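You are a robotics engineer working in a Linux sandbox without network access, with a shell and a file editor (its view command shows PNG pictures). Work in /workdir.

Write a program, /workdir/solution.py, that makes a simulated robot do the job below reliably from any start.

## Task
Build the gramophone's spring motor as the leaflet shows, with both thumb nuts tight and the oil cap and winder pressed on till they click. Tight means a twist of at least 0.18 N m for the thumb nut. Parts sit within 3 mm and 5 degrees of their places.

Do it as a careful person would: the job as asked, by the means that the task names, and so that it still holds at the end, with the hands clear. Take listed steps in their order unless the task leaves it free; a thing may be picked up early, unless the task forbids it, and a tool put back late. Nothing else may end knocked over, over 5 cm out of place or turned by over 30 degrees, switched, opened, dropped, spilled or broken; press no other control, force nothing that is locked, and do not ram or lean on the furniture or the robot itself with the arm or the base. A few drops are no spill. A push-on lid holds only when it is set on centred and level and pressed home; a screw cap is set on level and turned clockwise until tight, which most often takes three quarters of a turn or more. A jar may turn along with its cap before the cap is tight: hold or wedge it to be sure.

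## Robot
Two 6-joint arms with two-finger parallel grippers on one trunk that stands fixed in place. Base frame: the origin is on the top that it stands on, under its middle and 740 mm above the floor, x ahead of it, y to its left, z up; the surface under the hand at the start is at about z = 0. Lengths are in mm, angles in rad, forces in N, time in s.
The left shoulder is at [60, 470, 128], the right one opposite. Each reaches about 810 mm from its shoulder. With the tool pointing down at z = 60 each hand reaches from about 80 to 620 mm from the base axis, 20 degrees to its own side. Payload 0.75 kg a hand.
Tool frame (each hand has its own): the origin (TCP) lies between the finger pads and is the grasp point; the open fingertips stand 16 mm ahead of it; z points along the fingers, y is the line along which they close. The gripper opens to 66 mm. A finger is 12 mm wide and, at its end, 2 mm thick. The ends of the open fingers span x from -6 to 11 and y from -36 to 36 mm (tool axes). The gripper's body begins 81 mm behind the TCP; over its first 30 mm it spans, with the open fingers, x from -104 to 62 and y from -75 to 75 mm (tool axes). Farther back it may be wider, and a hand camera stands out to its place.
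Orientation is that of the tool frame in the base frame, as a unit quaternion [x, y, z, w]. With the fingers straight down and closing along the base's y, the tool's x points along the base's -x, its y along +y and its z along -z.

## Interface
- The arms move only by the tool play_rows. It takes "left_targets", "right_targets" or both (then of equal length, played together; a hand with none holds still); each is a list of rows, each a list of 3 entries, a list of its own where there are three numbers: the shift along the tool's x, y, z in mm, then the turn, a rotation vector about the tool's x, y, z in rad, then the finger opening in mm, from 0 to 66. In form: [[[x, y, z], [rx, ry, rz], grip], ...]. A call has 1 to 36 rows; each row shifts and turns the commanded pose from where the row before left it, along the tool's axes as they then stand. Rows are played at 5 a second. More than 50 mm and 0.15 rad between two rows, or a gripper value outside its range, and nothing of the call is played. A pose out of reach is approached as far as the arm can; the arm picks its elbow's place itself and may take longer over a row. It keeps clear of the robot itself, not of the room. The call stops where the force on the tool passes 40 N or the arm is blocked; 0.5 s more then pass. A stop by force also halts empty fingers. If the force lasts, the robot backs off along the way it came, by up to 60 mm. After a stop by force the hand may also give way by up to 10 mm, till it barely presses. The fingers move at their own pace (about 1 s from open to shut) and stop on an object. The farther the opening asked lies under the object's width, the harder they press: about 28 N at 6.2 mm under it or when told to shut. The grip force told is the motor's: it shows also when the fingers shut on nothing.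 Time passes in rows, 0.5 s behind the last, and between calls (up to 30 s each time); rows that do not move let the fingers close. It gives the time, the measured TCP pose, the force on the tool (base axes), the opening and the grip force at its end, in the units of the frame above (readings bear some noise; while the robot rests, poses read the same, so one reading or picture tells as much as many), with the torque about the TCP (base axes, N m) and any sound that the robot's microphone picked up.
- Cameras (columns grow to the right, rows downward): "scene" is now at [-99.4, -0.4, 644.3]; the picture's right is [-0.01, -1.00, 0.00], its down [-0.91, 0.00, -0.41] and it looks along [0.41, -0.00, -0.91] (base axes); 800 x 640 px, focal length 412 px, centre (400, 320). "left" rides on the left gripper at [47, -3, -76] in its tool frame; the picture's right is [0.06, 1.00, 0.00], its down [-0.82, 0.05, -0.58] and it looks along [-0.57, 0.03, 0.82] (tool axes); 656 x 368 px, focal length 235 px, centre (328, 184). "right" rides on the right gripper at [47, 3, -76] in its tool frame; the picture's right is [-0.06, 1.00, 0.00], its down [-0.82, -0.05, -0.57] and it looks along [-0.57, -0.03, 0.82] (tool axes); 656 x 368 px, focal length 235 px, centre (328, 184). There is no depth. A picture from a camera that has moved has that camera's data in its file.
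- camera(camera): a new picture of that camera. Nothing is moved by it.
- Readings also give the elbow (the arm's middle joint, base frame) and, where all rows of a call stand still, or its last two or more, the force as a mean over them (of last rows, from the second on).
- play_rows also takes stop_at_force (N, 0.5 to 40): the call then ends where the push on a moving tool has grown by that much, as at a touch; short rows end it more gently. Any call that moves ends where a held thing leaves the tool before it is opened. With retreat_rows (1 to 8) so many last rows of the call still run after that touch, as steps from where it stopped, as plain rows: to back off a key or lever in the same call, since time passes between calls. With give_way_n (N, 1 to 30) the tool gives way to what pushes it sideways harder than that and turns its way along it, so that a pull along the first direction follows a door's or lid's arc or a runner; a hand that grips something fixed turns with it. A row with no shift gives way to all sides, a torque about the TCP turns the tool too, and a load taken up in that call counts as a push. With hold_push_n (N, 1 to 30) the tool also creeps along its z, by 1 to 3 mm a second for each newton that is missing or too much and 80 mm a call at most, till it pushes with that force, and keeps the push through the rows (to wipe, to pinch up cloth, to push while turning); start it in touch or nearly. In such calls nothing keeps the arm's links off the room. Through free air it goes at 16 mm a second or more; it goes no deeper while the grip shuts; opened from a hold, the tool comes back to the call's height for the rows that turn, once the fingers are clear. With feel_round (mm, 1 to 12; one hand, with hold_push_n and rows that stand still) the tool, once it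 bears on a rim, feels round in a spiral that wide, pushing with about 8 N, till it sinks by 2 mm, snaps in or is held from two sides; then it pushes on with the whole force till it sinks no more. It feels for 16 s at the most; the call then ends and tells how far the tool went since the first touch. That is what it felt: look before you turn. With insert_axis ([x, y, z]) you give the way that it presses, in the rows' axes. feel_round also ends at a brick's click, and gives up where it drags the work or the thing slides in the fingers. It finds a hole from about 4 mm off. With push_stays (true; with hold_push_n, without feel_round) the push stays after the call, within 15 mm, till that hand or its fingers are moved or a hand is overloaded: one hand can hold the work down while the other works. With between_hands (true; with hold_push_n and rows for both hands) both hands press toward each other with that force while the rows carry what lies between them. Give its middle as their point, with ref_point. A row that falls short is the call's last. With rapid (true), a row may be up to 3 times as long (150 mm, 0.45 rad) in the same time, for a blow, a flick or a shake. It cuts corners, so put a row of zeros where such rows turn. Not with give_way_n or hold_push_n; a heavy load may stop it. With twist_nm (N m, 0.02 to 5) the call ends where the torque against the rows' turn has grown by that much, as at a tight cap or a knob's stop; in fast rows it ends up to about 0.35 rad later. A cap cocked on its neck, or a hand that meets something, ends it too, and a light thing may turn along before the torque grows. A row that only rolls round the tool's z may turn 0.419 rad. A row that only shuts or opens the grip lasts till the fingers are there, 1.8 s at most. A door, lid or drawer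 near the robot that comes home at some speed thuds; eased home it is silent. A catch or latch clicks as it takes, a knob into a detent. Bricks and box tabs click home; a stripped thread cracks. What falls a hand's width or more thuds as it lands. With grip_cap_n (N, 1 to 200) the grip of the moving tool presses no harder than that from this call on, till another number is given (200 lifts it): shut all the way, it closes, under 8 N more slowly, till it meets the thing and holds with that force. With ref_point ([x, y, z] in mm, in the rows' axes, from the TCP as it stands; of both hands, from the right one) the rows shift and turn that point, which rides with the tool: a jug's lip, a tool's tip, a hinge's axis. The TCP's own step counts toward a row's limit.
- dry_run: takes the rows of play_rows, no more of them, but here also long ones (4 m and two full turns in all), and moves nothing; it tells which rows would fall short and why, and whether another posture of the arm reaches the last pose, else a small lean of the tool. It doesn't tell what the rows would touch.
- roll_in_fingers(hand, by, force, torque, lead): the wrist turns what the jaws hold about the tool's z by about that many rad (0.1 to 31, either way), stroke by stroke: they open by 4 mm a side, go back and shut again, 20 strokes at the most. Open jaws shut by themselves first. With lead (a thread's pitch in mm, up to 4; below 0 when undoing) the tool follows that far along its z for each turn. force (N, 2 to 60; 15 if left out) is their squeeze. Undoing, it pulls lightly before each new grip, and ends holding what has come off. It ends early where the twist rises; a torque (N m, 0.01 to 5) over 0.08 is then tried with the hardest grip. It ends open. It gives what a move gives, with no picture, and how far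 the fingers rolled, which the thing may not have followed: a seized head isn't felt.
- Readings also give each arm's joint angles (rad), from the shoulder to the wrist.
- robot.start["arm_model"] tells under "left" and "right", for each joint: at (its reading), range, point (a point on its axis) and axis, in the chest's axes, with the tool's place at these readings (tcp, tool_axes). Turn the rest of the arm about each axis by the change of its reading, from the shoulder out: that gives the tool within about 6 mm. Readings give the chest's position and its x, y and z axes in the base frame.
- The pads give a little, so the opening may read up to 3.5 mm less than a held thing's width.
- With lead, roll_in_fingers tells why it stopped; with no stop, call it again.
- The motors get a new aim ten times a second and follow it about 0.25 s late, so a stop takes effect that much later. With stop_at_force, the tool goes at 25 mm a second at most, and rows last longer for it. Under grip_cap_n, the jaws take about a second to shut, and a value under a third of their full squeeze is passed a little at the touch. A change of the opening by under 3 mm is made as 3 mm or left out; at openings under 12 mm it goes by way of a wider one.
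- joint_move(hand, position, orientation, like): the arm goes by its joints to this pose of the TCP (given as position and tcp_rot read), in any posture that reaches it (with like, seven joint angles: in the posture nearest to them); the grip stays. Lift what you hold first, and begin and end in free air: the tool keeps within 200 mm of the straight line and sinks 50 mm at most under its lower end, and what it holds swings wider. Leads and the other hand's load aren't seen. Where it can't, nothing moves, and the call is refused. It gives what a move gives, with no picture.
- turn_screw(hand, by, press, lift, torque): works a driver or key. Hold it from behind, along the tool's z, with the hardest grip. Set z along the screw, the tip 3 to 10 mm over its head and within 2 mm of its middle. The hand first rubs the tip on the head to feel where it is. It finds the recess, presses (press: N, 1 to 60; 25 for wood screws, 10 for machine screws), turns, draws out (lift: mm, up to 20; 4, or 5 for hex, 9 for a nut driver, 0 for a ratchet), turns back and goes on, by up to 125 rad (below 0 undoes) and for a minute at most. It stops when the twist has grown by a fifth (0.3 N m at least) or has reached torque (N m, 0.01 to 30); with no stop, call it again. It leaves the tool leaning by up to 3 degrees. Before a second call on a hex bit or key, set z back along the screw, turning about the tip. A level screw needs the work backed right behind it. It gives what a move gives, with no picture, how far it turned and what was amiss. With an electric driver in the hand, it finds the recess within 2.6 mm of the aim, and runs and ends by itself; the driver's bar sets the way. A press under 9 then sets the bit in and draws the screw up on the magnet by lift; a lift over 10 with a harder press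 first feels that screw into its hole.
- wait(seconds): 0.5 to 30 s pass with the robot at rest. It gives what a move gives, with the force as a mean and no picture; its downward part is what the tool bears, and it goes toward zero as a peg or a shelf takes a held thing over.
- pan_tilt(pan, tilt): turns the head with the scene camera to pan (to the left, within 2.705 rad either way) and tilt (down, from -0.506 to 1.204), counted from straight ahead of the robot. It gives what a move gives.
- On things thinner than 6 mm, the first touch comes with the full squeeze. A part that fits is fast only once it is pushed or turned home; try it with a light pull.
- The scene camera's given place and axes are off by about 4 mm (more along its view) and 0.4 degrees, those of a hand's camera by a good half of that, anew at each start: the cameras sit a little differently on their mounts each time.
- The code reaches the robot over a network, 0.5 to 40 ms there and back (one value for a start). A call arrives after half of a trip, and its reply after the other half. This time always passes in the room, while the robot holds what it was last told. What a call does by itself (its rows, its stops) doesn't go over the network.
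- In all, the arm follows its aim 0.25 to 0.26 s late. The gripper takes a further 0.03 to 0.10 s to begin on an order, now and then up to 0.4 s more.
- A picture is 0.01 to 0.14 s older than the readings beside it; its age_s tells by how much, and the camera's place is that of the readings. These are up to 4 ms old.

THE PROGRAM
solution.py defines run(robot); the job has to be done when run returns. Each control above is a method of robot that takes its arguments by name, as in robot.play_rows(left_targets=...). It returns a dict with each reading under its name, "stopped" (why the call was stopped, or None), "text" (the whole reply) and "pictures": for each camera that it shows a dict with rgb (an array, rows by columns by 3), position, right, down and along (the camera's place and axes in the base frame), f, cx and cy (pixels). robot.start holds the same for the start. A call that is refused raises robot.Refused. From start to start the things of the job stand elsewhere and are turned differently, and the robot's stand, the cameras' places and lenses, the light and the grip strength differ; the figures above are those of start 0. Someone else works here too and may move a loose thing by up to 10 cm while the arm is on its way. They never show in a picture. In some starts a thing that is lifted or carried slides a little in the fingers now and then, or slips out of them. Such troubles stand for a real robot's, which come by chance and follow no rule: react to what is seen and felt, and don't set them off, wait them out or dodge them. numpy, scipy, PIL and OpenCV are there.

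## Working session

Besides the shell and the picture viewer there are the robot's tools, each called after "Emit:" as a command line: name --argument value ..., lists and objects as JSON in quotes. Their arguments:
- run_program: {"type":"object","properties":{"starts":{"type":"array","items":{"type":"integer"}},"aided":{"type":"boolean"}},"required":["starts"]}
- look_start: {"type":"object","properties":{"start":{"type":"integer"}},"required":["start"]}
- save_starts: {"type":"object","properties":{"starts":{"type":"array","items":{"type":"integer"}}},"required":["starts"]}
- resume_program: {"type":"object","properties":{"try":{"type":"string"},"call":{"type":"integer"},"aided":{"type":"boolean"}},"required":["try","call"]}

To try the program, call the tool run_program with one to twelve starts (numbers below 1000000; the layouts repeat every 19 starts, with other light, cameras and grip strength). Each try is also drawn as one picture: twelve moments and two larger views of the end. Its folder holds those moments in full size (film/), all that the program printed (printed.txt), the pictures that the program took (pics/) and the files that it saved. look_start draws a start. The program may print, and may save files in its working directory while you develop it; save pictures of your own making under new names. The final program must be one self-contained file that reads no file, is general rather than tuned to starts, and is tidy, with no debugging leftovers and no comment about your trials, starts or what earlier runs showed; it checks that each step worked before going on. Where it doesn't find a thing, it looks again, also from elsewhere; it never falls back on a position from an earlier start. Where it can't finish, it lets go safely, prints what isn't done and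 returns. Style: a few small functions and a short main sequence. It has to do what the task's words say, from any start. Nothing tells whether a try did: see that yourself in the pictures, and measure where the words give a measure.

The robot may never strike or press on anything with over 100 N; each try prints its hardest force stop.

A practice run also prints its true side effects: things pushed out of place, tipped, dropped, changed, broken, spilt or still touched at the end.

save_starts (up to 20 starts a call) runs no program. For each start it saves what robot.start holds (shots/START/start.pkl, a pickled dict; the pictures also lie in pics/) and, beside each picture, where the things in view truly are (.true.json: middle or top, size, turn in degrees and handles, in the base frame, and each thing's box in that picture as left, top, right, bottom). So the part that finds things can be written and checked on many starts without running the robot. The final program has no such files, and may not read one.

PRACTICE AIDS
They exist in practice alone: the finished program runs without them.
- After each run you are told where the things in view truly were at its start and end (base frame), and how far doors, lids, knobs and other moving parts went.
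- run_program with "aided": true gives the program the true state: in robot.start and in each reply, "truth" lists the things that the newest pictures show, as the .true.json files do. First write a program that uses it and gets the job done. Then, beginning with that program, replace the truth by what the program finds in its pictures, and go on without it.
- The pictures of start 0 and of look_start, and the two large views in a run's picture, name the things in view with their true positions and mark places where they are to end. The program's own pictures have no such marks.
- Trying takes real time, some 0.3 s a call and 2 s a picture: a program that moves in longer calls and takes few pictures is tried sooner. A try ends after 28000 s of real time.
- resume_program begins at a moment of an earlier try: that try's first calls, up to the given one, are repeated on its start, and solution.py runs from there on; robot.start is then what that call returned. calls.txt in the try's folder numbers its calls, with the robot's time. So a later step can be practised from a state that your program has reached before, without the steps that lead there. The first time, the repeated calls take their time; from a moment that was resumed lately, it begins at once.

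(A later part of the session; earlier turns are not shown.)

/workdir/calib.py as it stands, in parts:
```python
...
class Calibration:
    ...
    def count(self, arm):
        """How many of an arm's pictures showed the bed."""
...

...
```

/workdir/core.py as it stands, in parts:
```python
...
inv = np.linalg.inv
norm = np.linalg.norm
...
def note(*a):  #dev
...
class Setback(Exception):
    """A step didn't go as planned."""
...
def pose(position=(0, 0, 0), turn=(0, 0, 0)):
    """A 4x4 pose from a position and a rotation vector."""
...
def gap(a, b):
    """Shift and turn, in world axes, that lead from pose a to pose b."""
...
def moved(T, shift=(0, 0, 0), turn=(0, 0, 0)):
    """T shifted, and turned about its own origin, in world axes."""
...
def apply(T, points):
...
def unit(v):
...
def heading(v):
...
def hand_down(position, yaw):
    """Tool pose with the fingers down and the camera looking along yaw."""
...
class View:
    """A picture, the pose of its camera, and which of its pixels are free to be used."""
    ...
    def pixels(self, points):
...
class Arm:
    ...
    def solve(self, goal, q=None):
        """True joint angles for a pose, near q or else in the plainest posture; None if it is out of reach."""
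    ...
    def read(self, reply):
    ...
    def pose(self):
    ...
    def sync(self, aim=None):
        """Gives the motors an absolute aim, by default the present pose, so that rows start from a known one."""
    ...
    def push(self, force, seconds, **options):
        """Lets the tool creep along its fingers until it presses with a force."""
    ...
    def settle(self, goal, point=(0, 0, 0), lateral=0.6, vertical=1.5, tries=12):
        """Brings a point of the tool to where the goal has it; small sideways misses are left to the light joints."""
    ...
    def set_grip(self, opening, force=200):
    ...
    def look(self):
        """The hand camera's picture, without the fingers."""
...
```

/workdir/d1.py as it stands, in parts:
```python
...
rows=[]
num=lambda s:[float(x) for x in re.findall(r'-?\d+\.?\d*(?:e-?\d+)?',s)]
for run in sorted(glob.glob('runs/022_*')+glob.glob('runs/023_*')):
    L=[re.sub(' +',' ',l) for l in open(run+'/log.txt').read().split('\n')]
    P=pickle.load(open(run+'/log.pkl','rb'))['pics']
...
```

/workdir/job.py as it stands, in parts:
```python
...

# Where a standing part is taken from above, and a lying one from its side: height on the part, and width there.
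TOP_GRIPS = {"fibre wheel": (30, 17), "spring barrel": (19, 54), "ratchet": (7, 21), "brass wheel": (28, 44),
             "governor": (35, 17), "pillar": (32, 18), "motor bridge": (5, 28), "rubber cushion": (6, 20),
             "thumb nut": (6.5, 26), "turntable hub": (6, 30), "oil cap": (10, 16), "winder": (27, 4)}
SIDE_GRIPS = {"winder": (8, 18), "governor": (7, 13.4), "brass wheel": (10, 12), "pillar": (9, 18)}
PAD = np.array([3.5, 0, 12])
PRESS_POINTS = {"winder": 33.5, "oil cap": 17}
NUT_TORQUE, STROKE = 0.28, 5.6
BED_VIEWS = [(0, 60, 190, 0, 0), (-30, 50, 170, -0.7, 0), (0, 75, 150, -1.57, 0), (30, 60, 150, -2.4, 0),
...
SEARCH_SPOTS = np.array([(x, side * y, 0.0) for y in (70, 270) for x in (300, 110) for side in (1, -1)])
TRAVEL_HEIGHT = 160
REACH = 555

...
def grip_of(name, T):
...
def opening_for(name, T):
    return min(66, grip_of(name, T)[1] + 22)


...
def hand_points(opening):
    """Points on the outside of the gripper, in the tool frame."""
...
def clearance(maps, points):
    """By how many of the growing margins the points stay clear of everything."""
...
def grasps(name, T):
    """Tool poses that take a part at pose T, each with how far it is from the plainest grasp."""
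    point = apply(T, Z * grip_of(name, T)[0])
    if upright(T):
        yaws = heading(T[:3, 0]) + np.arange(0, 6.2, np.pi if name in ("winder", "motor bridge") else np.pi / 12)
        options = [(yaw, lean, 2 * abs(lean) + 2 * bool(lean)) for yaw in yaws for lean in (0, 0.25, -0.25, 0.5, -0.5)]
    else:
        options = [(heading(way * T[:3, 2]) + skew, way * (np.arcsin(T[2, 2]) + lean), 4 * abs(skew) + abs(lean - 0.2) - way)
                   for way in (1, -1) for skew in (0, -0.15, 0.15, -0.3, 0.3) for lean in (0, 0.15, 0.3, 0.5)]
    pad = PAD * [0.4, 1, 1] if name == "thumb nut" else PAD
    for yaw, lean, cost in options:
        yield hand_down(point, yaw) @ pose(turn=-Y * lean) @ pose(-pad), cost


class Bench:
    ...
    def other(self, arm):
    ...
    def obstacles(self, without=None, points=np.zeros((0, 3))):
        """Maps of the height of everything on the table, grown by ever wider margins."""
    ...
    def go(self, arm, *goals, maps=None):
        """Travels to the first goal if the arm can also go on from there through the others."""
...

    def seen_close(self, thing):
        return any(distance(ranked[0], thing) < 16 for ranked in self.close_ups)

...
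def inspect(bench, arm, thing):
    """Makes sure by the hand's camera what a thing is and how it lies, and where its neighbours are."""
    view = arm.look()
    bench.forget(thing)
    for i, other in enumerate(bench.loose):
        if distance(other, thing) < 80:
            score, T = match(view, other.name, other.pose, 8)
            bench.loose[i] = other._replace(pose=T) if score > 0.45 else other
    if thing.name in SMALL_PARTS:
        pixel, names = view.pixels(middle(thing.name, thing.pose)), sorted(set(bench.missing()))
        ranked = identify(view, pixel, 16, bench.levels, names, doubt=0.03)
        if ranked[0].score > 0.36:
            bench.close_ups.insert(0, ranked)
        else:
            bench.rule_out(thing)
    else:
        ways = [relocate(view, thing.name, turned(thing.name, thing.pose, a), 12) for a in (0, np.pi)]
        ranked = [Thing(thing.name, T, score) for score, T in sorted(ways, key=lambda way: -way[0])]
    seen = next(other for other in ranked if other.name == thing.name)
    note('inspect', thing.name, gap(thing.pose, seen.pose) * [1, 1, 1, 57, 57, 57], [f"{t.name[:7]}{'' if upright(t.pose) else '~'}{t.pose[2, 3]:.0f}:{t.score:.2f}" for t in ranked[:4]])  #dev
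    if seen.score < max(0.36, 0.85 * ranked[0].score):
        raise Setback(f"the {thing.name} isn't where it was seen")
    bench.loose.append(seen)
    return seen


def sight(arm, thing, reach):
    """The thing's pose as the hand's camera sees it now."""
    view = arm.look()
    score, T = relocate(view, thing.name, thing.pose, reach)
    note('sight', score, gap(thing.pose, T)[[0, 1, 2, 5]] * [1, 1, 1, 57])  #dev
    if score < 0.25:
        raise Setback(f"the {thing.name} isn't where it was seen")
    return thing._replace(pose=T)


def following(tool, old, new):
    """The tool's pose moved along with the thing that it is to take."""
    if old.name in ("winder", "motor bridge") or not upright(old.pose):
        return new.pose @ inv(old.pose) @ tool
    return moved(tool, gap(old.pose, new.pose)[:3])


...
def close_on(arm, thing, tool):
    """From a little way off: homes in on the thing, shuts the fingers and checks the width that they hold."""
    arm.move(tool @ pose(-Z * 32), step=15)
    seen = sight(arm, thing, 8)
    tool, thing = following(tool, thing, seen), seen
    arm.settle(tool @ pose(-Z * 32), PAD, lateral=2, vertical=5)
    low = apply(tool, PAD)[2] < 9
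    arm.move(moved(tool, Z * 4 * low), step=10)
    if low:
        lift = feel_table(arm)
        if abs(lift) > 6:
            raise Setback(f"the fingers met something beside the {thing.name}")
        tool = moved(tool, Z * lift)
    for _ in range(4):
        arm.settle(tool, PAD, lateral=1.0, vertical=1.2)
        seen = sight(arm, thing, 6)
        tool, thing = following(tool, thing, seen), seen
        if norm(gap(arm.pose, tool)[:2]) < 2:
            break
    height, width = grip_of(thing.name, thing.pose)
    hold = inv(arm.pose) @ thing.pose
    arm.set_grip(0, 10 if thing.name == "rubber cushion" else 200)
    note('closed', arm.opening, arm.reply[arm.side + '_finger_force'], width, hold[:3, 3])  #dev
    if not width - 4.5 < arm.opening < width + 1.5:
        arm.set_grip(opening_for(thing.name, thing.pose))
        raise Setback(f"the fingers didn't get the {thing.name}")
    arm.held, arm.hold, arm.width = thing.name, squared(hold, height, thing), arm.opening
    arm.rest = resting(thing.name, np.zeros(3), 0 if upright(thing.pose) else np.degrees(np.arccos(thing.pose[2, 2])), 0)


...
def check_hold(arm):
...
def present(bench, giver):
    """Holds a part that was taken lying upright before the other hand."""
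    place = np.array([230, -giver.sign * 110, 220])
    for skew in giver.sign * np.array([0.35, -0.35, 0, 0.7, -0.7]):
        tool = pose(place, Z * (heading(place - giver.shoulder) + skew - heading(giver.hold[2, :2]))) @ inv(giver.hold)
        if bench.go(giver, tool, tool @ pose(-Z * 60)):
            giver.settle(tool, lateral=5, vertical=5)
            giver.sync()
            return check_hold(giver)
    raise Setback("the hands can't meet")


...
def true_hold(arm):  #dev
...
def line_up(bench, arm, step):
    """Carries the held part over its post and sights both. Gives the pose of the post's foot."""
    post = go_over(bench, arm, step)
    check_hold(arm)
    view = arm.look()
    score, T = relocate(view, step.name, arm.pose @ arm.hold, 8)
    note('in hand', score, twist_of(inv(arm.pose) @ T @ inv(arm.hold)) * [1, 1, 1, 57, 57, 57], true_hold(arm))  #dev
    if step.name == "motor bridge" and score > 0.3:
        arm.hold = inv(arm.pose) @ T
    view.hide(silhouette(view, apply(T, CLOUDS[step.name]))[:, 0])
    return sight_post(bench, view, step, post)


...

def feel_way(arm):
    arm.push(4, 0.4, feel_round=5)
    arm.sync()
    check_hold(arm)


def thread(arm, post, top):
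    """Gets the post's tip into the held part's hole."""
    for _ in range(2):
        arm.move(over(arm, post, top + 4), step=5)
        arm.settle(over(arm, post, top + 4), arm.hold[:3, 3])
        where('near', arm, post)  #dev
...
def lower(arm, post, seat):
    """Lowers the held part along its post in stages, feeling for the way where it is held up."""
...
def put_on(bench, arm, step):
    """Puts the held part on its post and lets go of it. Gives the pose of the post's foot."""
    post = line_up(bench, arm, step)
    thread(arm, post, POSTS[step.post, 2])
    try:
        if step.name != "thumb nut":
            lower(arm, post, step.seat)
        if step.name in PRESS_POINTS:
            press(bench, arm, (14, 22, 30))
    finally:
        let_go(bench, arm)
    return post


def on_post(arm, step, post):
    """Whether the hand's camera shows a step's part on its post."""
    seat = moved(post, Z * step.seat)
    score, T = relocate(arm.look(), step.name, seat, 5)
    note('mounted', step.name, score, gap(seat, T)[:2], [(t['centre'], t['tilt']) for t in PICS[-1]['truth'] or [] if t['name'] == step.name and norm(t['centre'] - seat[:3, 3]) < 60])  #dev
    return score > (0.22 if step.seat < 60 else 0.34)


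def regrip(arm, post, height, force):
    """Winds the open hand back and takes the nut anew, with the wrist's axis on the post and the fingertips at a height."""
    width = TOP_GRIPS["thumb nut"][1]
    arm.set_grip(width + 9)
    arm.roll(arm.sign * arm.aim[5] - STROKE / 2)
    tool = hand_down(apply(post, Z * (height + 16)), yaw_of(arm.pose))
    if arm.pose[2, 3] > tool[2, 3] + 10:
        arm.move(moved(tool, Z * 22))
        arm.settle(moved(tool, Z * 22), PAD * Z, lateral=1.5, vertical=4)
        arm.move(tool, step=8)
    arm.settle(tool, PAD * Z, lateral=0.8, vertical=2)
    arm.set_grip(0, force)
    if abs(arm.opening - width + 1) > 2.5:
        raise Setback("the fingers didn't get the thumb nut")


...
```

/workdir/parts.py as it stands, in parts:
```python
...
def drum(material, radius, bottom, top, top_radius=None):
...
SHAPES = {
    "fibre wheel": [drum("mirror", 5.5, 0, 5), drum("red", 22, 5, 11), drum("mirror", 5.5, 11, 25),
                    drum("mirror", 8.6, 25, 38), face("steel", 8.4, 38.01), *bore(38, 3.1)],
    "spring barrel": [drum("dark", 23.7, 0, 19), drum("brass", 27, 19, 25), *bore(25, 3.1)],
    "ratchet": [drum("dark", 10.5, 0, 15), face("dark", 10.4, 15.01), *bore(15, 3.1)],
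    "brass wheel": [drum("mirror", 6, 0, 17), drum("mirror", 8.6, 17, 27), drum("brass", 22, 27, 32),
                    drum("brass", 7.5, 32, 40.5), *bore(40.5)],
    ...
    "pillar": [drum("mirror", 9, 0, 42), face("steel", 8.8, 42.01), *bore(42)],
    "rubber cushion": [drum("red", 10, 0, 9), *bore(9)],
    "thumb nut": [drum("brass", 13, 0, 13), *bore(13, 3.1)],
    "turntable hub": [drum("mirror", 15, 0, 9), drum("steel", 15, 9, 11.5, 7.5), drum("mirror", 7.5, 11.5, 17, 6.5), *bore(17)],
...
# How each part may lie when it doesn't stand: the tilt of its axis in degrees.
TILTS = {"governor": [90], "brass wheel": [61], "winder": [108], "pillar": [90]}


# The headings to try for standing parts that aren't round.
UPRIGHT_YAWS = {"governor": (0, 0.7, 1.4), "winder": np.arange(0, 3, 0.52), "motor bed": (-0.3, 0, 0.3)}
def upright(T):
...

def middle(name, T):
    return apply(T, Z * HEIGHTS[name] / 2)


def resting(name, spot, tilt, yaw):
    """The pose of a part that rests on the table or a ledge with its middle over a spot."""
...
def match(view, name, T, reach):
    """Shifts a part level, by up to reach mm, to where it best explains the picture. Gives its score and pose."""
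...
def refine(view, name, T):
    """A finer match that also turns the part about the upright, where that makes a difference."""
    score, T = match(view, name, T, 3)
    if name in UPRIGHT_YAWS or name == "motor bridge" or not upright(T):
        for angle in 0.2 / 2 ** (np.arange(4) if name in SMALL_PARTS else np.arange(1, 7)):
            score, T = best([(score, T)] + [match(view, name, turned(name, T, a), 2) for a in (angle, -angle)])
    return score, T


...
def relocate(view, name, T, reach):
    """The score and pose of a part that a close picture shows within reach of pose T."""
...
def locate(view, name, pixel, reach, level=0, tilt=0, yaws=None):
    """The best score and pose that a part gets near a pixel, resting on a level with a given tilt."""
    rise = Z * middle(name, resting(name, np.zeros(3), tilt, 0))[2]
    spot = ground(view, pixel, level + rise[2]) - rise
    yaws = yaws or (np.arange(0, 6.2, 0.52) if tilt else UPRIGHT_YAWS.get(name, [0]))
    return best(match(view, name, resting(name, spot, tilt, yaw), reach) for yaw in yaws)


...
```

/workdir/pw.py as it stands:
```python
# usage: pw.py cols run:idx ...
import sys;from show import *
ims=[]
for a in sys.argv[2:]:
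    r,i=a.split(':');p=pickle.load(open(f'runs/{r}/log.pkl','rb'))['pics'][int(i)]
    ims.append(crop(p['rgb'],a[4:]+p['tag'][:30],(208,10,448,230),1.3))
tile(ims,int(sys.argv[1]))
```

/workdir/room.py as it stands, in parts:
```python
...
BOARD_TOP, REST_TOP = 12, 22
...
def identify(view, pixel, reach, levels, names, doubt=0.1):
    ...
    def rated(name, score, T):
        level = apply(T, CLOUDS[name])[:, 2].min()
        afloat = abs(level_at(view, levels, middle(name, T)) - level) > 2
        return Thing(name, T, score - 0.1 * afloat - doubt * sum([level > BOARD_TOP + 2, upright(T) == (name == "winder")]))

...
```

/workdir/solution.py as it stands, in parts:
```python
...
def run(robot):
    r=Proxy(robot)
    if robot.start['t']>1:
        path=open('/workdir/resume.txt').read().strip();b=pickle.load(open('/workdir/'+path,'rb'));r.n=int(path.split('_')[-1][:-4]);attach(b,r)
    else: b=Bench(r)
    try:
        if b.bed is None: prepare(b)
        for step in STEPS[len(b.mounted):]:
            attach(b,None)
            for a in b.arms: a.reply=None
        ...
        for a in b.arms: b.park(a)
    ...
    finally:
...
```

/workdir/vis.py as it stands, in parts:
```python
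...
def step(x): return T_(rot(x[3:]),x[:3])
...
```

View /workdir/w/m.png

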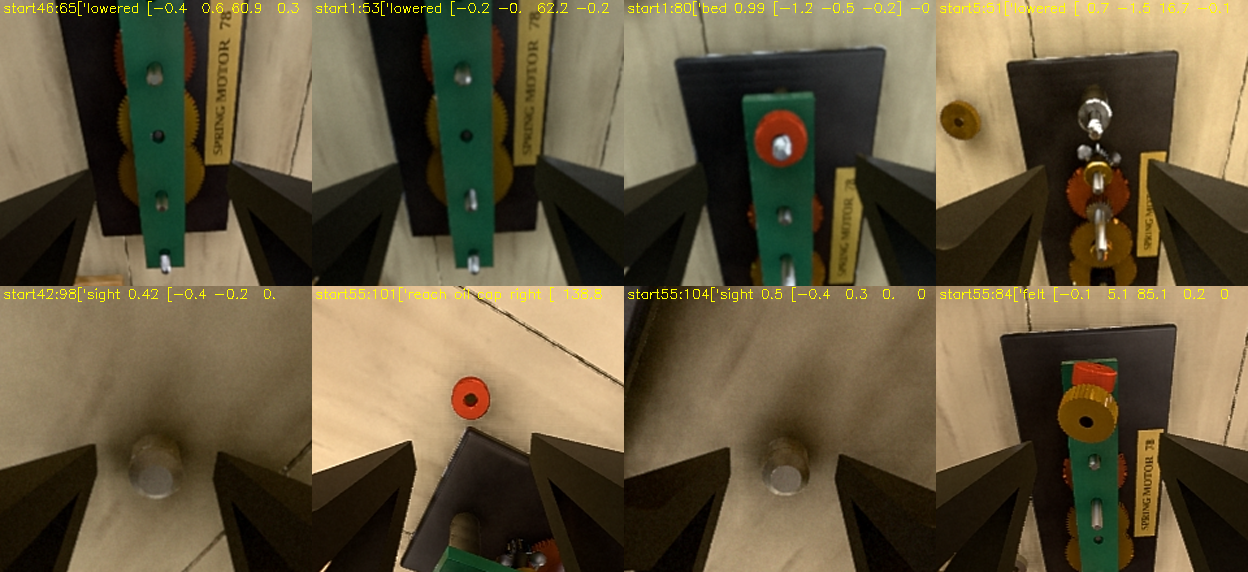

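```bash
cd /workdir; cat > logs.py <<'E'
import sys,re,glob,pickle
from job import *
np.set_printoptions(precision=2,suppress=True,linewidth=200)
num=lambda s:[float(x) for x in re.findall(r'-?\d+\.?\d*(?:e-?\d+)?',s)]
def view_of(p):
    v=View(dict(rgb=p['rgb'],f=235.3,cx=328,cy=184),p['camera']);v.free=p['free'].copy();return v
def walk(*pats):
    "yields run, line, picture before it, name reached for, step index, frame offset, bed, lines, index"
    for run in sorted(sum((glob.glob(f'runs/{p}*') for p in pats),[])):
        L=[re.sub(' +',' ',l) for l in open(run+'/log.txt').read().split('\n')]
        P=pickle.load(open(run+'/log.pkl','rb'))['pics'];p=name=bed=None;k=-1;off=0
        for i,l in enumerate(L):
            if l.startswith(' #'): p=P[int(l[2:])];p['i']=int(l[2:])
            if l.startswith('====='): k+=1
            if l.startswith('calib'): v=num(l.split('[')[2]);off=np.array([v[0]-200,v[1]-round(v[1]/50)*50,0]);bed=pose([v[0],v[1],0],Z*v[5]/57)
            if l.startswith('reach'): name=re.match(r'reach (.*?) (left|right)',l)[1]
            yield run[5:],l,p,name,k,off,bed,L,i
E
cat > d2.py <<'E'
from logs import *
import collections
D=collections.defaultdict(list)
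for run,l,p,name,k,off,bed,L,i in walk('022','023'):
    stage=0 if l.startswith('inspect') else 1 if l.startswith('sight') and L[i-2].startswith('inspect') else None
    if stage is not None and name in SMALL_PARTS and p['truth']:
        ts=[t for t in p['truth'] if t['name']==name]
        if not ts: continue
        t=min(ts,key=lambda t:norm(t['centre']-p['tool'][:3,3]))
        if t['tilt']>3 or norm((t['centre']-p['tool'][:3,3])[:2])>40: continue
        v=view_of(p);lev=round(t['foot_top_z'][0]);px=v.pixels(t['centre']+off)
        s=[refine(v,name,locate(v,name,px,8,z)[1])[0] for z in (lev-12,lev,lev+12)]
        D[name,stage].append([s[1]-s[0],s[1]-s[2],lev])
    if l.startswith('mounted motor bridge'):
        v=view_of(p);T=bed@pose(Z*60,Z*np.pi/2);s,T2=refine(v,'motor bridge',match(v,'motor bridge',T,5)[1]);D['bridge',9].append([s,norm(gap(T,T2)[:2]),match(v,'motor bridge',moved(T,X*20),5)[0]])
for k,v in sorted(D.items()):
    v=np.array(v);print(k,len(v),'vs lower',np.sort(v[:,0])[[0,1,len(v)//2]],'vs higher',np.sort(v[:,1])[[0,1,len(v)//2,-1]],np.unique(v[:,2].round(1)))
E
python3 d2.py
```

```text
('brass wheel', 0) 20 vs lower [0.19 0.19 0.22] vs higher [-0.06 -0.04  0.05  0.12] [ 0. 12.]
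('brass wheel', 1) 19 vs lower [0.24 0.27 0.3 ] vs higher [-0.04 -0.03  0.07  0.14] [ 0. 12.]
('bridge', 9) 16 vs lower [0.38 0.39 0.42] vs higher [0.19 0.2  0.7  2.07] [0.  0.1]
('fibre wheel', 0) 20 vs lower [0.07 0.13 0.16] vs higher [-0.08 -0.07 -0.03  0.02] [0.]
('fibre wheel', 1) 20 vs lower [0.12 0.12 0.16] vs higher [-0.12 -0.11 -0.06  0.05] [0.]
('governor', 0) 18 vs lower [0.03 0.03 0.07] vs higher [0.08 0.08 0.12 0.16] [ 0. 12.]
('governor', 1) 17 vs lower [0.08 0.08 0.16] vs higher [0.1  0.16 0.19 0.28] [ 0. 12.]
('oil cap', 0) 20 vs lower [-0.05 -0.02  0.03] vs higher [0.03 0.07 0.1  0.16] [0.]
('oil cap', 1) 20 vs lower [0.01 0.02 0.06] vs higher [0.08 0.1  0.15 0.22] [0.]
('pillar', 0) 47 vs lower [-0.02 -0.01  0.03] vs higher [0.03 0.03 0.09 0.15] [0.]
('pillar', 1) 47 vs lower [0.01 0.01 0.09] vs higher [0.09 0.11 0.18 0.25] [0.]
('ratchet', 0) 22 vs lower [-0.05 -0.04 -0.02] vs higher [0.1  0.11 0.14 0.22] [0.]
('ratchet', 1) 20 vs lower [0.01 0.04 0.11] vs higher [0.16 0.17 0.21 0.26] [0.]
('rubber cushion', 0) 45 vs lower [-0.07 -0.06 -0.01] vs higher [0.16 0.17 0.2  0.23] [0.]
('rubber cushion', 1) 44 vs lower [-0.07 -0.02  0.04] vs higher [0.24 0.27 0.31 0.35] [0.]
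('spring barrel', 0) 20 vs lower [0.23 0.24 0.32] vs higher [-0.13 -0.13  0.03  0.2 ] [0.]
('spring barrel', 1) 19 vs lower [0.26 0.28 0.34] vs higher [-0.04 -0.03  0.06  0.23] [0.]
('thumb nut', 0) 44 vs lower [-0.12 -0.11 -0.07] vs higher [0.18 0.18 0.21 0.25] [0.]
('thumb nut', 1) 44 vs lower [-0.08 -0.07  0.03] vs higher [0.25 0.26 0.3  0.34] [0.]
('turntable hub', 0) 19 vs lower [0.1  0.12 0.16] vs higher [0.   0.01 0.07 0.15] [0.]
('turntable hub', 1) 19 vs lower [0.15 0.15 0.22] vs higher [0.04 0.07 0.11 0.21] [0.]
('winder', 0) 2 vs lower [0.04 0.07 0.07] vs higher [0.12 0.12 0.12 0.12] [0.]
('winder', 1) 2 vs lower [0.09 0.12 0.12] vs higher [0.18 0.19 0.19 0.19] [0.]
```

```bash
cd /workdir; cat > d3.py <<'E'
from logs import *
import collections
D=collections.defaultdict(list);zs=np.arange(-15,16,3)
for run,l,p,name,k,off,bed,L,i in walk('023'):
    stage=0 if l.startswith('inspect') else 1 if l.startswith('sight') and L[i-2].startswith('inspect') else 2 if l.startswith('sight') and L[i+1].startswith('closed') else None
    if stage is not None and name in SMALL_PARTS and p['truth']:
        ts=[t for t in p['truth'] if t['name']==name]
        if not ts: continue
        t=min(ts,key=lambda t:norm(t['centre']-p['tool'][:3,3]))
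        if t['tilt']>3 or norm((t['centre']-p['tool'][:3,3])[:2])>40 or len(D[name,stage])>9: continue
        v=view_of(p);lev=round(t['foot_top_z'][0]);px=v.pixels(t['centre']+off)
        T=refine(v,name,locate(v,name,px,8,lev)[1])[1];m=middle(name,T);d=m-v.camera[:3,3]
        D[name,stage].append([match(v,name,moved(T,d/d[2]*z),3)[0] for z in zs])
for k,v in sorted(D.items()):
    v=np.array(v)
    if len(v): print(f'{k[0][:8]:8s}',k[1],len(v),(v.mean(0)*100).round().astype(int),zs[v.argmax(1)])
E
python3 d3.py
```

```text
brass wh 0 10 [45 52 60 67 71 74 76 76 74 70 64] [3 6 6 3 3 3 9 6 6 9]
brass wh 1 10 [33 37 43 53 61 65 69 72 70 62 55] [6 6 6 6 6 6 9 6 6 6]
brass wh 2 10 [23 27 30 35 45 54 62 67 58 50 44] [3 6 6 6 6 3 6 6 6 6]
fibre wh 0 10 [49 53 58 62 66 69 72 74 74 73 70] [9 9 6 9 9 9 6 9 9 9]
fibre wh 1 10 [33 37 42 46 50 52 55 60 62 59 55] [9 9 9 9 9 9 9 9 9 9]
fibre wh 2 10 [24 27 31 37 43 44 47 55 53 48 43] [6 6 9 9 6 6 6 6 6 6]
governor 0 10 [69 72 74 76 77 77 76 74 71 66 60] [ 0  0  0  0 -3  0 -3  0  0 -3]
governor 1 10 [58 63 69 73 76 77 76 71 64 56 48] [0 0 0 0 0 0 0 0 0 0]
governor 2 10 [38 43 51 60 69 73 72 63 51 42 35] [0 0 3 3 0 0 0 0 0 3]
oil cap  0 10 [64 65 66 67 68 68 67 64 61 58 55] [-6 -9  0 -3  0 -3 -3  0  0 -6]
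oil cap  1 10 [52 52 53 55 58 59 57 53 49 46 44] [ 0 -3  0  0  0 -3 -6  0  3  0]
oil cap  2 10 [41 43 45 47 48 49 47 41 38 36 34] [-3 -6  3  0 -3 -3 -6  3  0 -9]
pillar   0 10 [56 58 60 61 61 61 60 59 56 54 51] [ 0 -6 -3 -3  3  0 -3  3 -3  0]
pillar   1 10 [53 57 60 64 66 66 64 60 55 49 44] [ 0 -3 -3 -3  0 -3 -3  0  0  0]
pillar   2 10 [42 48 55 59 64 66 63 55 47 40 35] [ 0  0 -3  0  0  0  0  0  0  0]
ratchet  0 10 [71 73 75 75 74 72 69 65 61 58 55] [-9 -9 -3 -6 -9 -9 -6 -6 -6 -6]
ratchet  1 10 [48 53 58 62 64 63 60 55 49 43 40] [-3 -3 -3 -3 -3 -3 -3 -3  0 -3]
ratchet  2 10 [29 32 38 46 53 57 55 47 39 35 34] [0 0 3 0 0 0 0 0 3 0]
rubber c 0 10 [93 96 97 97 96 93 89 85 79 74 68] [-9 -6 -9 -6 -6 -6 -9 -9 -6 -6]
rubber c 1 10 [86 91 95 98 98 95 88 80 73 66 60] [-6 -6 -6 -3 -3 -3 -3  0 -6 -6]
rubber c 2 10 [63 70 79 88 93 92 82 72 62 54 48] [-3 -3 -3 -3 -3 -3 -3  0 -3 -3]
spring b 0 10 [38 44 53 63 69 72 75 77 77 74 67] [ 9 12  6  6  3  0  6  9 12  9]
spring b 1 10 [27 31 36 45 58 64 69 74 71 63 56] [9 9 6 6 6 3 6 6 9 9]
spring b 2 10 [13 20 24 30 40 51 66 70 58 51 45] [6 6 6 6 6 3 6 6 6 6]
thumb nu 0 10 [95 97 97 97 94 91 86 81 76 71 66] [-12 -12  -9  -9  -6  -9  -6 -12  -6  -9]
thumb nu 1 10 [77 85 91 93 92 88 83 76 68 60 53] [-6 -6 -6 -3 -6 -6 -3 -6 -6 -3]
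thumb nu 2 10 [46 55 67 79 85 84 78 68 58 50 45] [-3 -3 -3 -3 -3 -3  0  0  0 -3]
turntabl 0 10 [34 37 42 46 50 52 53 52 50 46 43] [3 3 0 6 6 3 6 0 0 0]
turntabl 1 10 [28 31 34 39 46 51 52 49 44 39 36] [3 3 0 3 3 3 3 0 3 0]
turntabl 2 10 [25 29 31 36 43 50 51 44 36 32 29] [3 3 3 3 3 0 0 0 0 3]
winder   0 1 [82 85 88 91 93 94 92 89 85 81 77] [0]
winder   1 1 [73 80 84 88 91 92 90 84 79 74 69] [0]
winder   2 9 [65 69 73 77 81 84 81 76 69 62 56] [0 0 0 0 0 0 0 0 0]
```

```bash
cd /workdir; ls runs/023_start52 | head -20; cat > d4.py <<'E'
from logs import *
b=pickle.load(open(glob.glob('runs/023_start52/state3_*')[0],'rb'))
print(b.arms[0].limits)
maps=b.obstacles()
for giver in b.arms:
  taker=b.other(giver)
  for way in (1,-1):
    for extra in (0.5,0.7,0.9):
        T=resting('brass wheel',np.array([0,0,0.]),180,0)
        tool=hand_down(apply(T,Z*10),0)@pose(turn=-Y*way*(-np.pi/2+extra))@pose(-PAD)
        low=apply(tool,hand_points(34))[:,2].min()
        hold=inv(tool)@T
        out=[]
        for z in (220,260,300):
          for py in (110,170):
            place=np.array([230,-giver.sign*py,z]);s=''
            for skew in giver.sign*np.array([0.35,-0.35,0,0.7,-0.7]):
                t=pose(place,Z*(heading(place-giver.shoulder)+skew-heading(hold[2,:2])))@inv(hold)
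                q=giver.solve(t);s+='-' if q is None else 'y' if clearance(maps,apply(t@pose(-Z*60),hand_points(34))) else 'c'
            s+='T' if taker.solve(hand_down(place+Z*110,heading(place-taker.shoulder))) is not None else 'x'
            out.append(s)
        print(giver.side,way,extra,'low',round(low),out)
E
python3 d4.py
```

```text
calls.txt
film
film.png
log.pkl
log.txt
pics
printed.txt
solution.py
state0_119.pkl
state1_151.pkl
state2_183.pkl
state3_220.pkl
[[-3.05  3.05]
 [-1.82  1.22]
 [ 0.03  3.11]
 [-3.05  3.05]
 [-1.83  2.2 ]
 [-3.05  3.05]]
left 1 0.5 low -14 ['yyycyT', 'cyccyT', 'yyycyx', 'cyyyyT', 'yyycyx', 'yyyyyx']
left 1 0.7 low 16 ['cccccT', 'cccccT', 'yyycyx', 'ycccyT', 'yyycyx', 'yycyyx']
left 1 0.9 low 25 ['cccccT', 'cccccT', 'ccccyx', 'cccycT', 'ycccyx', 'yccyyx']
left -1 0.5 low 17 ['-----T', '-----T', '-----x', '-----T', '-----x', '-----x']
left -1 0.7 low 24 ['-----T', '-----T', '-----x', '-----T', '-----x', '-----x']
left -1 0.9 low 24 ['-----T', '-----T', '-----x', '-----T', '-----x', '-----x']
right 1 0.5 low -14 ['yyycyT', 'yyccyT', 'yyycyx', 'yyycyT', 'yyyyyx', 'yyycyx']
right 1 0.7 low 16 ['cccccT', 'cccccT', 'yyycyx', 'ycccyT', 'yyycyx', 'yyyyyx']
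right 1 0.9 low 25 ['cccccT', 'cccccT', 'cccccx', 'cccyyT', 'yyccyx', 'yccyyx']
right -1 0.5 low 17 ['-----T', '-----T', '-----x', '-----T', '-----x', '-----x']
right -1 0.7 low 24 ['-----T', '-----T', '-----x', '-----T', '-----x', '-----x']
right -1 0.9 low 24 ['-----T', '-----T', '-----x', '-----T', '-----x', '-----x']
```

```bash
cd /workdir; mkdir -p bak; cp core.py parts.py room.py job.py calib.py bak/; python3 - <<'E'
import re
def sub(f,a,b):
    s=open(f).read(); assert s.count(a)==1,(f,a,s.count(a)); open(f,'w').write(s.replace(a,b))
sub('parts.py','drum("red", 22, 5, 11)','drum("red", 22.8, 5, 11)')
sub('parts.py','drum("brass", 27, 19, 25)','drum("brass", 27.8, 19, 25)')
sub('parts.py','drum("brass", 22, 27, 32)','drum("brass", 22.8, 27, 32)')
sub('parts.py','drum("brass", 13, 0, 13)','drum("brass", 12.7, 0, 13)')
sub('parts.py','drum("red", 10, 0, 9)','drum("red", 9.8, 0, 9)')
E
python3 d3.py | grep -E "^(brass|fibre|spring|thumb|rubber)"
```

```text
brass wh 0 10 [60 66 71 74 76 76 75 72 66 60 55] [-3  0  0 -3 -3 -3  6  0  3  3]
brass wh 1 10 [41 49 58 64 67 71 73 68 60 54 49] [0 3 3 3 0 0 6 3 3 0]
brass wh 2 10 [27 31 37 46 54 63 68 59 51 46 41] [0 3 3 3 3 0 3 3 3 3]
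fibre wh 0 10 [57 61 65 68 70 72 73 72 69 66 62] [6 3 3 3 3 3 0 3 3 3]
fibre wh 1 10 [38 44 48 51 53 56 60 59 56 52 50] [3 3 3 6 6 3 3 3 3 6]
fibre wh 2 10 [27 31 37 43 44 47 53 52 48 45 40] [3 3 6 6 3 3 3 3 3 3]
rubber c 0 10 [90 93 95 97 97 96 93 89 84 79 73] [-6 -3 -6 -3 -3 -3 -3 -6 -3 -3]
rubber c 1 10 [81 87 91 95 98 97 93 86 78 70 63] [-3 -3 -3  0  0 -3 -3  0 -3 -3]
rubber c 2 10 [59 66 74 83 91 93 88 77 67 58 50] [ 0  0 -3  0  0  0  0  3  0  0]
spring b 0 10 [51 61 68 71 74 77 78 76 70 64 59] [ 3  6  0  0  0 -3  3  3  6  6]
spring b 1 10 [33 39 50 61 66 71 74 69 61 55 50] [3 3 3 3 3 0 3 3 3 6]
spring b 2 10 [18 26 32 41 53 66 72 59 51 47 42] [0 3 3 3 3 0 3 3 3 3]
thumb nu 0 10 [91 94 96 97 97 94 91 87 81 76 71] [-9 -9 -6 -3 -3 -6 -3 -6 -3 -6]
thumb nu 1 10 [69 78 86 91 93 92 88 82 75 66 58] [-3 -3 -3  0 -3 -3 -3 -3 -3 -3]
thumb nu 2 10 [41 48 58 71 81 85 82 75 63 54 47] [-3  0  0  0  0  0  0  0  0  0]
```

```bash
cd /workdir; diff bak/parts.py parts.py | grep -c '^>'; python3 - <<'E'
def sub(f,a,b):
    s=open(f).read(); assert s.count(a)==1,(f,a,s.count(a)); open(f,'w').write(s.replace(a,b))
# ---- poses
sub('parts.py','TILTS = {"governor": [90], "brass wheel": [61], "winder": [108], "pillar": [90]}\n\n\n',
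 'TILTS = {"governor": [90], "brass wheel": [61, 180], "fibre wheel": [116], "winder": [108], "pillar": [90]}\n\n')
sub('parts.py','''def middle(name, T):''','''def has_heading(name, T):
    """Whether a turn about the upright makes a difference to a part at pose T."""
    return name in ("winder", "motor bridge") or abs(T[2, 2]) < 0.95


def middle(name, T):''')
sub('parts.py','if name in UPRIGHT_YAWS or name == "motor bridge" or not upright(T):','if name in UPRIGHT_YAWS or has_heading(name, T):')
sub('parts.py','(np.arange(0, 6.2, 0.52) if tilt else','(np.arange(0, 6.2, 0.52) if tilt % 180 else')
sub('job.py','''    if old.name in ("winder", "motor bridge") or not upright(old.pose):''','''    if has_heading(old.name, old.pose):''')
sub('job.py','''TOP_GRIPS = {"fibre wheel": (30, 17), "spring barrel": (19, 54), "ratchet": (7, 21), "brass wheel": (28, 44),
             "governor": (35, 17), "pillar": (32, 18), "motor bridge": (5, 28), "rubber cushion": (6, 20),
             "thumb nut": (6.5, 26), "turntable hub": (6, 30), "oil cap": (10, 16), "winder": (27, 4)}
SIDE_GRIPS = {"winder": (8, 18), "governor": (7, 13.4), "brass wheel": (10, 12), "pillar": (9, 18)}
''','''TOP_GRIPS = {"fibre wheel": (30, 15.8), "spring barrel": (19, 53.6), "ratchet": (7, 20.3), "brass wheel": (28, 43.8),
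             "governor": (35, 16.6), "pillar": (32, 16.6), "motor bridge": (5, 27.6), "rubber cushion": (6, 16),
             "thumb nut": (6.5, 25), "turntable hub": (6, 28.6), "oil cap": (10, 14.8), "winder": (27, 4.2)}
SIDE_GRIPS = {"winder": (8, 18), "governor": (7, 12.2), "brass wheel": (10, 12.2), "fibre wheel": (8, 43.8), "pillar": (9, 16.6)}
''')
sub('job.py','height on the part, and width there.','height on the part, and opening there.')
sub('job.py','return min(66, grip_of(name, T)[1] + 22)','return min(66, grip_of(name, T)[1] + (26 if name == "rubber cushion" else 23))')
sub('job.py','''    arm.set_grip(0, 10 if thing.name == "rubber cushion" else 200)''','''    soft = thing.name == "rubber cushion"
    arm.set_grip(0, 18 if soft else 200)''')
sub('job.py','if not width - 4.5 < arm.opening < width + 1.5:','if abs(arm.opening - width) > (4 if soft else 2):')
sub('job.py','''    arm.set_grip(width + 9)''','''    arm.set_grip(width + 10)''')
sub('job.py','if abs(arm.opening - width + 1) > 2.5:','if abs(arm.opening - width) > 2.5:')
sub('job.py','''    else:
        options = [(heading(way * T[:3, 2]) + skew''','''    elif not has_heading(name, T):
        options = [(yaw, -lean, 1 - lean) for yaw in np.arange(0, 6.2, np.pi / 12) for lean in (0.95, 0.87, 0.78)]
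    else:
        options = [(heading(way * T[:3, 2]) + skew''')
# ---- level by both cameras
sub('job.py','''    seen = next(other for other in ranked if other.name == thing.name)
''','''    seen = max((other for other in ranked if other.name == thing.name),
               key=lambda other: other.score - min(0.015 * bench.parallax(thing, other), 0.12))
''')
sub('job.py','''    def seen_close(self, thing):''','''    def parallax(self, a, b):
        """How far apart two things appear to the scene camera, in mm."""
        a, b = middle(a.name, a.pose), middle(b.name, b.pose)
        return norm(np.cross(b - a, unit(a - self.scene_camera[:3, 3])))

    def seen_close(self, thing):''')
sub('room.py','''score - 0.1 * afloat - doubt * sum([level > BOARD_TOP + 2, upright(T) == (name == "winder")]))''',
 '''score - doubt * sum([afloat, level > BOARD_TOP + 2, upright(T) == (name == "winder")]))''')
sub('job.py','doubt=0.03','doubt=0.04')
sub('job.py','''    if score < 0.25:
        raise Setback(f"the {thing.name} isn't where it was seen")
    return thing._replace(pose=T)''','''    if score < (0.13 if norm(gap(thing.pose, T)[:2]) < 3 else 0.27):
        raise Setback(f"the {thing.name} isn't where it was seen")
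    return thing._replace(pose=T)''')
# ---- presenting
sub('job.py','''    place = np.array([230, -giver.sign * 110, 220])
    for skew in giver.sign * np.array([0.35, -0.35, 0, 0.7, -0.7]):
        tool = pose(place, Z * (heading(place - giver.shoulder) + skew - heading(giver.hold[2, :2]))) @ inv(giver.hold)
        if bench.go(giver, tool, tool @ pose(-Z * 60)):
            giver.settle(tool, lateral=5, vertical=5)
            giver.sync()
            return check_hold(giver)
''','''    for place in MEETING_PLACES * [1, -giver.sign, 1]:
        for skew in giver.sign * np.array([0.35, -0.35, 0, 0.7, -0.7]):
            tool = pose(place, Z * (heading(place - giver.shoulder) + skew - heading(giver.hold[2, :2]))) @ inv(giver.hold)
            if bench.go(giver, tool, tool @ pose(-Z * 60)):
                giver.settle(tool, lateral=5, vertical=5)
                giver.sync()
                return check_hold(giver)
''')
sub('job.py','TRAVEL_HEIGHT = 160\n','MEETING_PLACES = np.array([(230, 110, 220), (230, 170, 250), (290, 210, 260), (200, 200, 280)])\nTRAVEL_HEIGHT = 160\n')
# ---- mounting
sub('job.py','''    if step.name == "motor bridge" and score > 0.3:
        arm.hold = inv(arm.pose) @ T
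''','''    if step.name == "motor bridge" and score > 0.3:
        arm.hold = inv(arm.pose) @ T
    elif score > 0.4:  # a slide along the fingers looks the same as one across them, so meet it halfway
        arm.hold = moved(arm.hold, X * gap(arm.hold, inv(arm.pose) @ T)[0] / 2)
''')
sub('job.py','''def feel_way(arm):
    arm.push(4, 0.4, feel_round=5)
    arm.sync()
    check_hold(arm)
''','''def feel_way(arm):
    arm.push(4, 0.4, feel_round=5)
    arm.sync()
    check_hold(arm)


def check_on_axis(arm, post):
    """Checks that the held part hasn't been pushed aside by its post."""
    score, T = relocate(arm.look(), arm.held, arm.pose @ arm.hold, 8)
    note('on axis', arm.held, score, gap(post, arm.pose @ arm.hold)[:3], (inv(arm.pose) @ T - arm.hold)[:2, 3], true_hold(arm))  #dev
''')
sub('job.py','''    try:
        if step.name != "thumb nut":
            lower(arm, post, step.seat)
''','''    check_on_axis(arm, post)
    try:
        if step.name != "thumb nut":
            lower(arm, post, step.seat)
            check_on_axis(arm, post)
''')
sub('job.py','''    score, T = relocate(arm.look(), step.name, seat, 5)
''','''    view = arm.look()
    score, T = refine(view, step.name, match(view, step.name, seat, 5)[1])
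''')
sub('job.py','    return score > (0.22 if step.seat < 60 else 0.34)','    return score > LEAST_SCORES.get(step.name, 0.22)')
sub('job.py','NUT_TORQUE, STROKE','LEAST_SCORES = {"rubber cushion": 0.52, "thumb nut": 0.48, "winder": 0.48, "turntable hub": 0.34, "oil cap": 0.36}\nNUT_TORQUE, STROKE')
E
python3 -c "import job"; cat a22.py
```

```text
5
from data import *
from room import *
import time,types
NAMES=SMALL_PARTS+['pillar','rubber cushion','thumb nut']
def job(a):
    s,v,ts=a;t0=time.time()
    v.maps=evidence(v);arms=[types.SimpleNamespace(shoulder=np.array([60,y,128.])) for y in(470,-470)]
    sc,bed=find_bed(v);sl,leaf=find_leaflet(v);fixed=fixtures(arms,leaf);lv=ledges(v,fixed,bed)
    n,lab,st,_=cv2.connectedComponentsWithStats(np.uint8(v.maps['plate']>.5))
    arm=np.isin(lab,[i for i in range(1,n) if st[i,1]<100 and 0<1 and st[i,4]>1500]);v.maps['odd']*=1-cv2.dilate(np.uint8(arm),disc(4))
    B=find_bridge(v,fixed,lv)
    F=sightings(v,fixed,lv,robot_feet(arms)+bed_solids(bed)+[apply(b.pose,CLOUDS[b.name]) for b in B],list(dict.fromkeys(NAMES)))
    I,extra=share_out(F,NAMES);I+=B
    im=v.rgb[...,::-1].copy();out=[f'MISS leaflet {sl:.2f}']*int(sl<.2);errs=[];low=[]
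    off=np.median([min(((middle(i.name,i.pose)-t['centre'])[:2] for i in I),key=norm) for t in ts],0)
    for t in ts:
        c=[i for i in I if i.name==t['name']];d=[norm((middle(i.name,i.pose)-t['centre'])[:2]-off) for i in c]
        if not c or min(d)>12: out.append(f"MISS {t['name']} {t['centre'][:2]} {np.round(d)} {[round(i.score,2) for i in c]}");continue
        i=c[np.argmin(d)];errs.append(min(d));low.append((round(i.score,2),i.name[:7]))
        if t['name']=='motor bridge':
            e=np.degrees(wrap(heading(i.pose[:,0])-np.radians(t['yaw'])))
            out+=[f"br {e:.0f}"]*int(abs(e)<178)
        if upright(i.pose)!=(t['tilt']<5): out.append(f"TILT {t['name']}")
        if abs(middle(i.name,i.pose)[2]-t['centre'][2])>4: out.append(f"LEVEL {t['name']}")
    for i in I+extra: cv2.polylines(im,[silhouette(v,apply(i.pose,CLOUDS[i.name]))],True,(255,0,0) if any(i is k for k in I) else (0,0,255))
    for r in F: cv2.circle(im,tuple(np.int32(v.pixels(middle(r[0].name,r[0].pose)))),2,(255,0,255),-1)
    top=from_above(v,im).astype('u1');top[(fixed>0)&(cv2.erode(fixed,disc(1))==0)]=(0,0,255);top[(lv>0)&(cv2.erode(lv,disc(1))==0)]=(0,255,0)
    return f"{s} n{len(F)} e{max(errs+[0]):.0f} {min(low+[(9,)])} {' '.join(out)} {[(e.name[:4],round(e.score,2),*e.pose[:2,3].astype(int).tolist()) for e in extra][:3]} {time.time()-t0:.0f}s",top[::-1,::-1][40:-20,30:-30]
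from multiprocessing import Pool
cv2.setNumThreads(1)
O=Pool(2).map(job,list(scene_views(eval(sys.argv[1]))))
for o in O:
  if any(k in o[0] for k in('MISS','LEVEL','TILT','br ','[(')): print(o[0].replace('np.float64','').replace('np.float32',''))
tile([cv2.resize(o[1],None,fx=1.35,fy=1.35) for o in O][:6],3)

print([int(o[0].split()[1][1:]) for o in O],O[0][0][-4:])
```

```bash
cd /workdir; echo runs/023_start52/state3_220.pkl > resume.txt; sed -i 's/        for step in STEPS\[len(b.mounted):\]:/        for step in STEPS[len(b.mounted):int(open("\/workdir\/upto.txt").read())]:/' solution.py; echo 4 > upto.txt; time python3 a22.py 'range(38)' 2>&1 | cut -c1-220
```

```text
multiprocessing.pool.RemoteTraceback: 
"""
Traceback (most recent call last):
  File "/workdir/a22.py", line 8, in job
    sc,bed=find_bed(v);sl,leaf=find_leaflet(v);fixed=fixtures(arms,leaf);lv=ledges(v,fixed,bed)
                                                     ~~~~~~~~^^^^^^^^^^^
  File "/workdir/room.py", line 70, in fixtures
    return np.maximum(np.minimum(height_map(feet), 120), np.float32(np.clip(2.1 * behind, 0, 270) * (abs(aside) < 220)))
                                 ~~~~~~~~~~^^^^^^
  File "/workdir/room.py", line 49, in height_map
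    for solid in sorted(solids, key=lambda points: points[:, 2].max()):
                 ~~~~~~^^^^^^^^^^^^^^^^^^^^^^^^^^^^^^^^^^^^^^^^^^^^^^^
  File "/workdir/room.py", line 49, in <lambda>
    for solid in sorted(solids, key=lambda points: points[:, 2].max()):
                                                   ~~~~~~^^^^^^
TypeError: 'types.SimpleNamespace' object is not subscriptable
"""

The above exception was the direct cause of the following exception:

Traceback (most recent call last):
  File "/workdir/a22.py", line 31, in <module>
    O=Pool(2).map(job,list(scene_views(eval(sys.argv[1]))))
TypeError: 'types.SimpleNamespace' object is not subscriptable
real	0m3.891s
user	0m5.840s
sys	0m1.002s
```

Emit:
resume_program --try "023_start52" --call 220 --aided true

```text
start 52: the program ran to its end; ended at 366 s after 92 calls; force stops 0; side effects: none; picture: runs/024_start52/film.png
truly, at the start (base frame, mm): fibre wheel middle [9.0, 198.0, 19.0], turned -161.0 degrees; spring barrel middle [61.0, 276.0, 13.0], turned -99.0 degrees; brass wheel middle [115.0, 198.0, 20.0], turned -53.0 degrees; ratchet middle [75.0, 130.0, 8.0], turned -21.0 degrees; governor middle [334.0, 334.0, 20.0], turned 83.0 degrees; motor bridge middle [325.0, -280.0, 27.0], turned -93.0 degrees; pillar middle [245.0, -310.0, 21.0], turned 168.0 degrees; rubber cushion middle [362.0, 12.0, 5.0], turned 89.0 degrees; pillar middle [130.0, -334.0, 21.0], turned 19.0 degrees; rubber cushion middle [64.0, -161.0, 5.0], turned 112.0 degrees; turntable hub middle [142.0, -287.0, 9.0], turned 118.0 degrees; thumb nut middle [196.0, -397.0, 7.0], turned 21.0 degrees; thumb nut middle [244.0, -152.0, 7.0], turned -61.0 degrees; oil cap middle [125.0, -192.0, 9.0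], turned -135.0 degrees; winder middle [334.0, -51.0, 9.0], turned -48.0 degrees; leaflet middle [525.0, 40.0, 133.0], turned -95.0 degrees
truly, at the end (base frame, mm): fibre wheel middle [200.0, -23.0, 37.0], turned -145.0 degrees; spring barrel middle [200.0, 45.0, 31.0], turned -104.0 degrees; brass wheel middle [200.0, 9.0, 38.0], turned 73.0 degrees; ratchet middle [200.0, 45.0, 51.0], turned -20.0 degrees; governor middle [334.0, 334.0, 20.0], turned 83.0 degrees; motor bridge middle [325.0, -280.0, 27.0], turned -93.0 degrees; pillar middle [245.0, -310.0, 21.0], turned 168.0 degrees; rubber cushion middle [362.0, 12.0, 5.0], turned 89.0 degrees; pillar middle [130.0, -334.0, 21.0], turned 19.0 degrees; rubber cushion middle [64.0, -161.0, 5.0], turned 112.0 degrees; turntable hub middle [142.0, -287.0, 9.0], turned 118.0 degrees; thumb nut middle [196.0, -397.0, 7.0], turned 21.0 degrees; thumb nut middle [244.0, -152.0, 7.0], turned -61.0 degrees; oil cap middle [125.0, -192.0, 9.0], turned -135.0 degrees; winder middle [334.0, -51.0, 9.0], turned -48.0 degrees; bridge rest middle [325.0, -280.0, 11.0], turned -93.0 degrees
SETBACK brass wheel the brass wheel isn't where it was seen
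```

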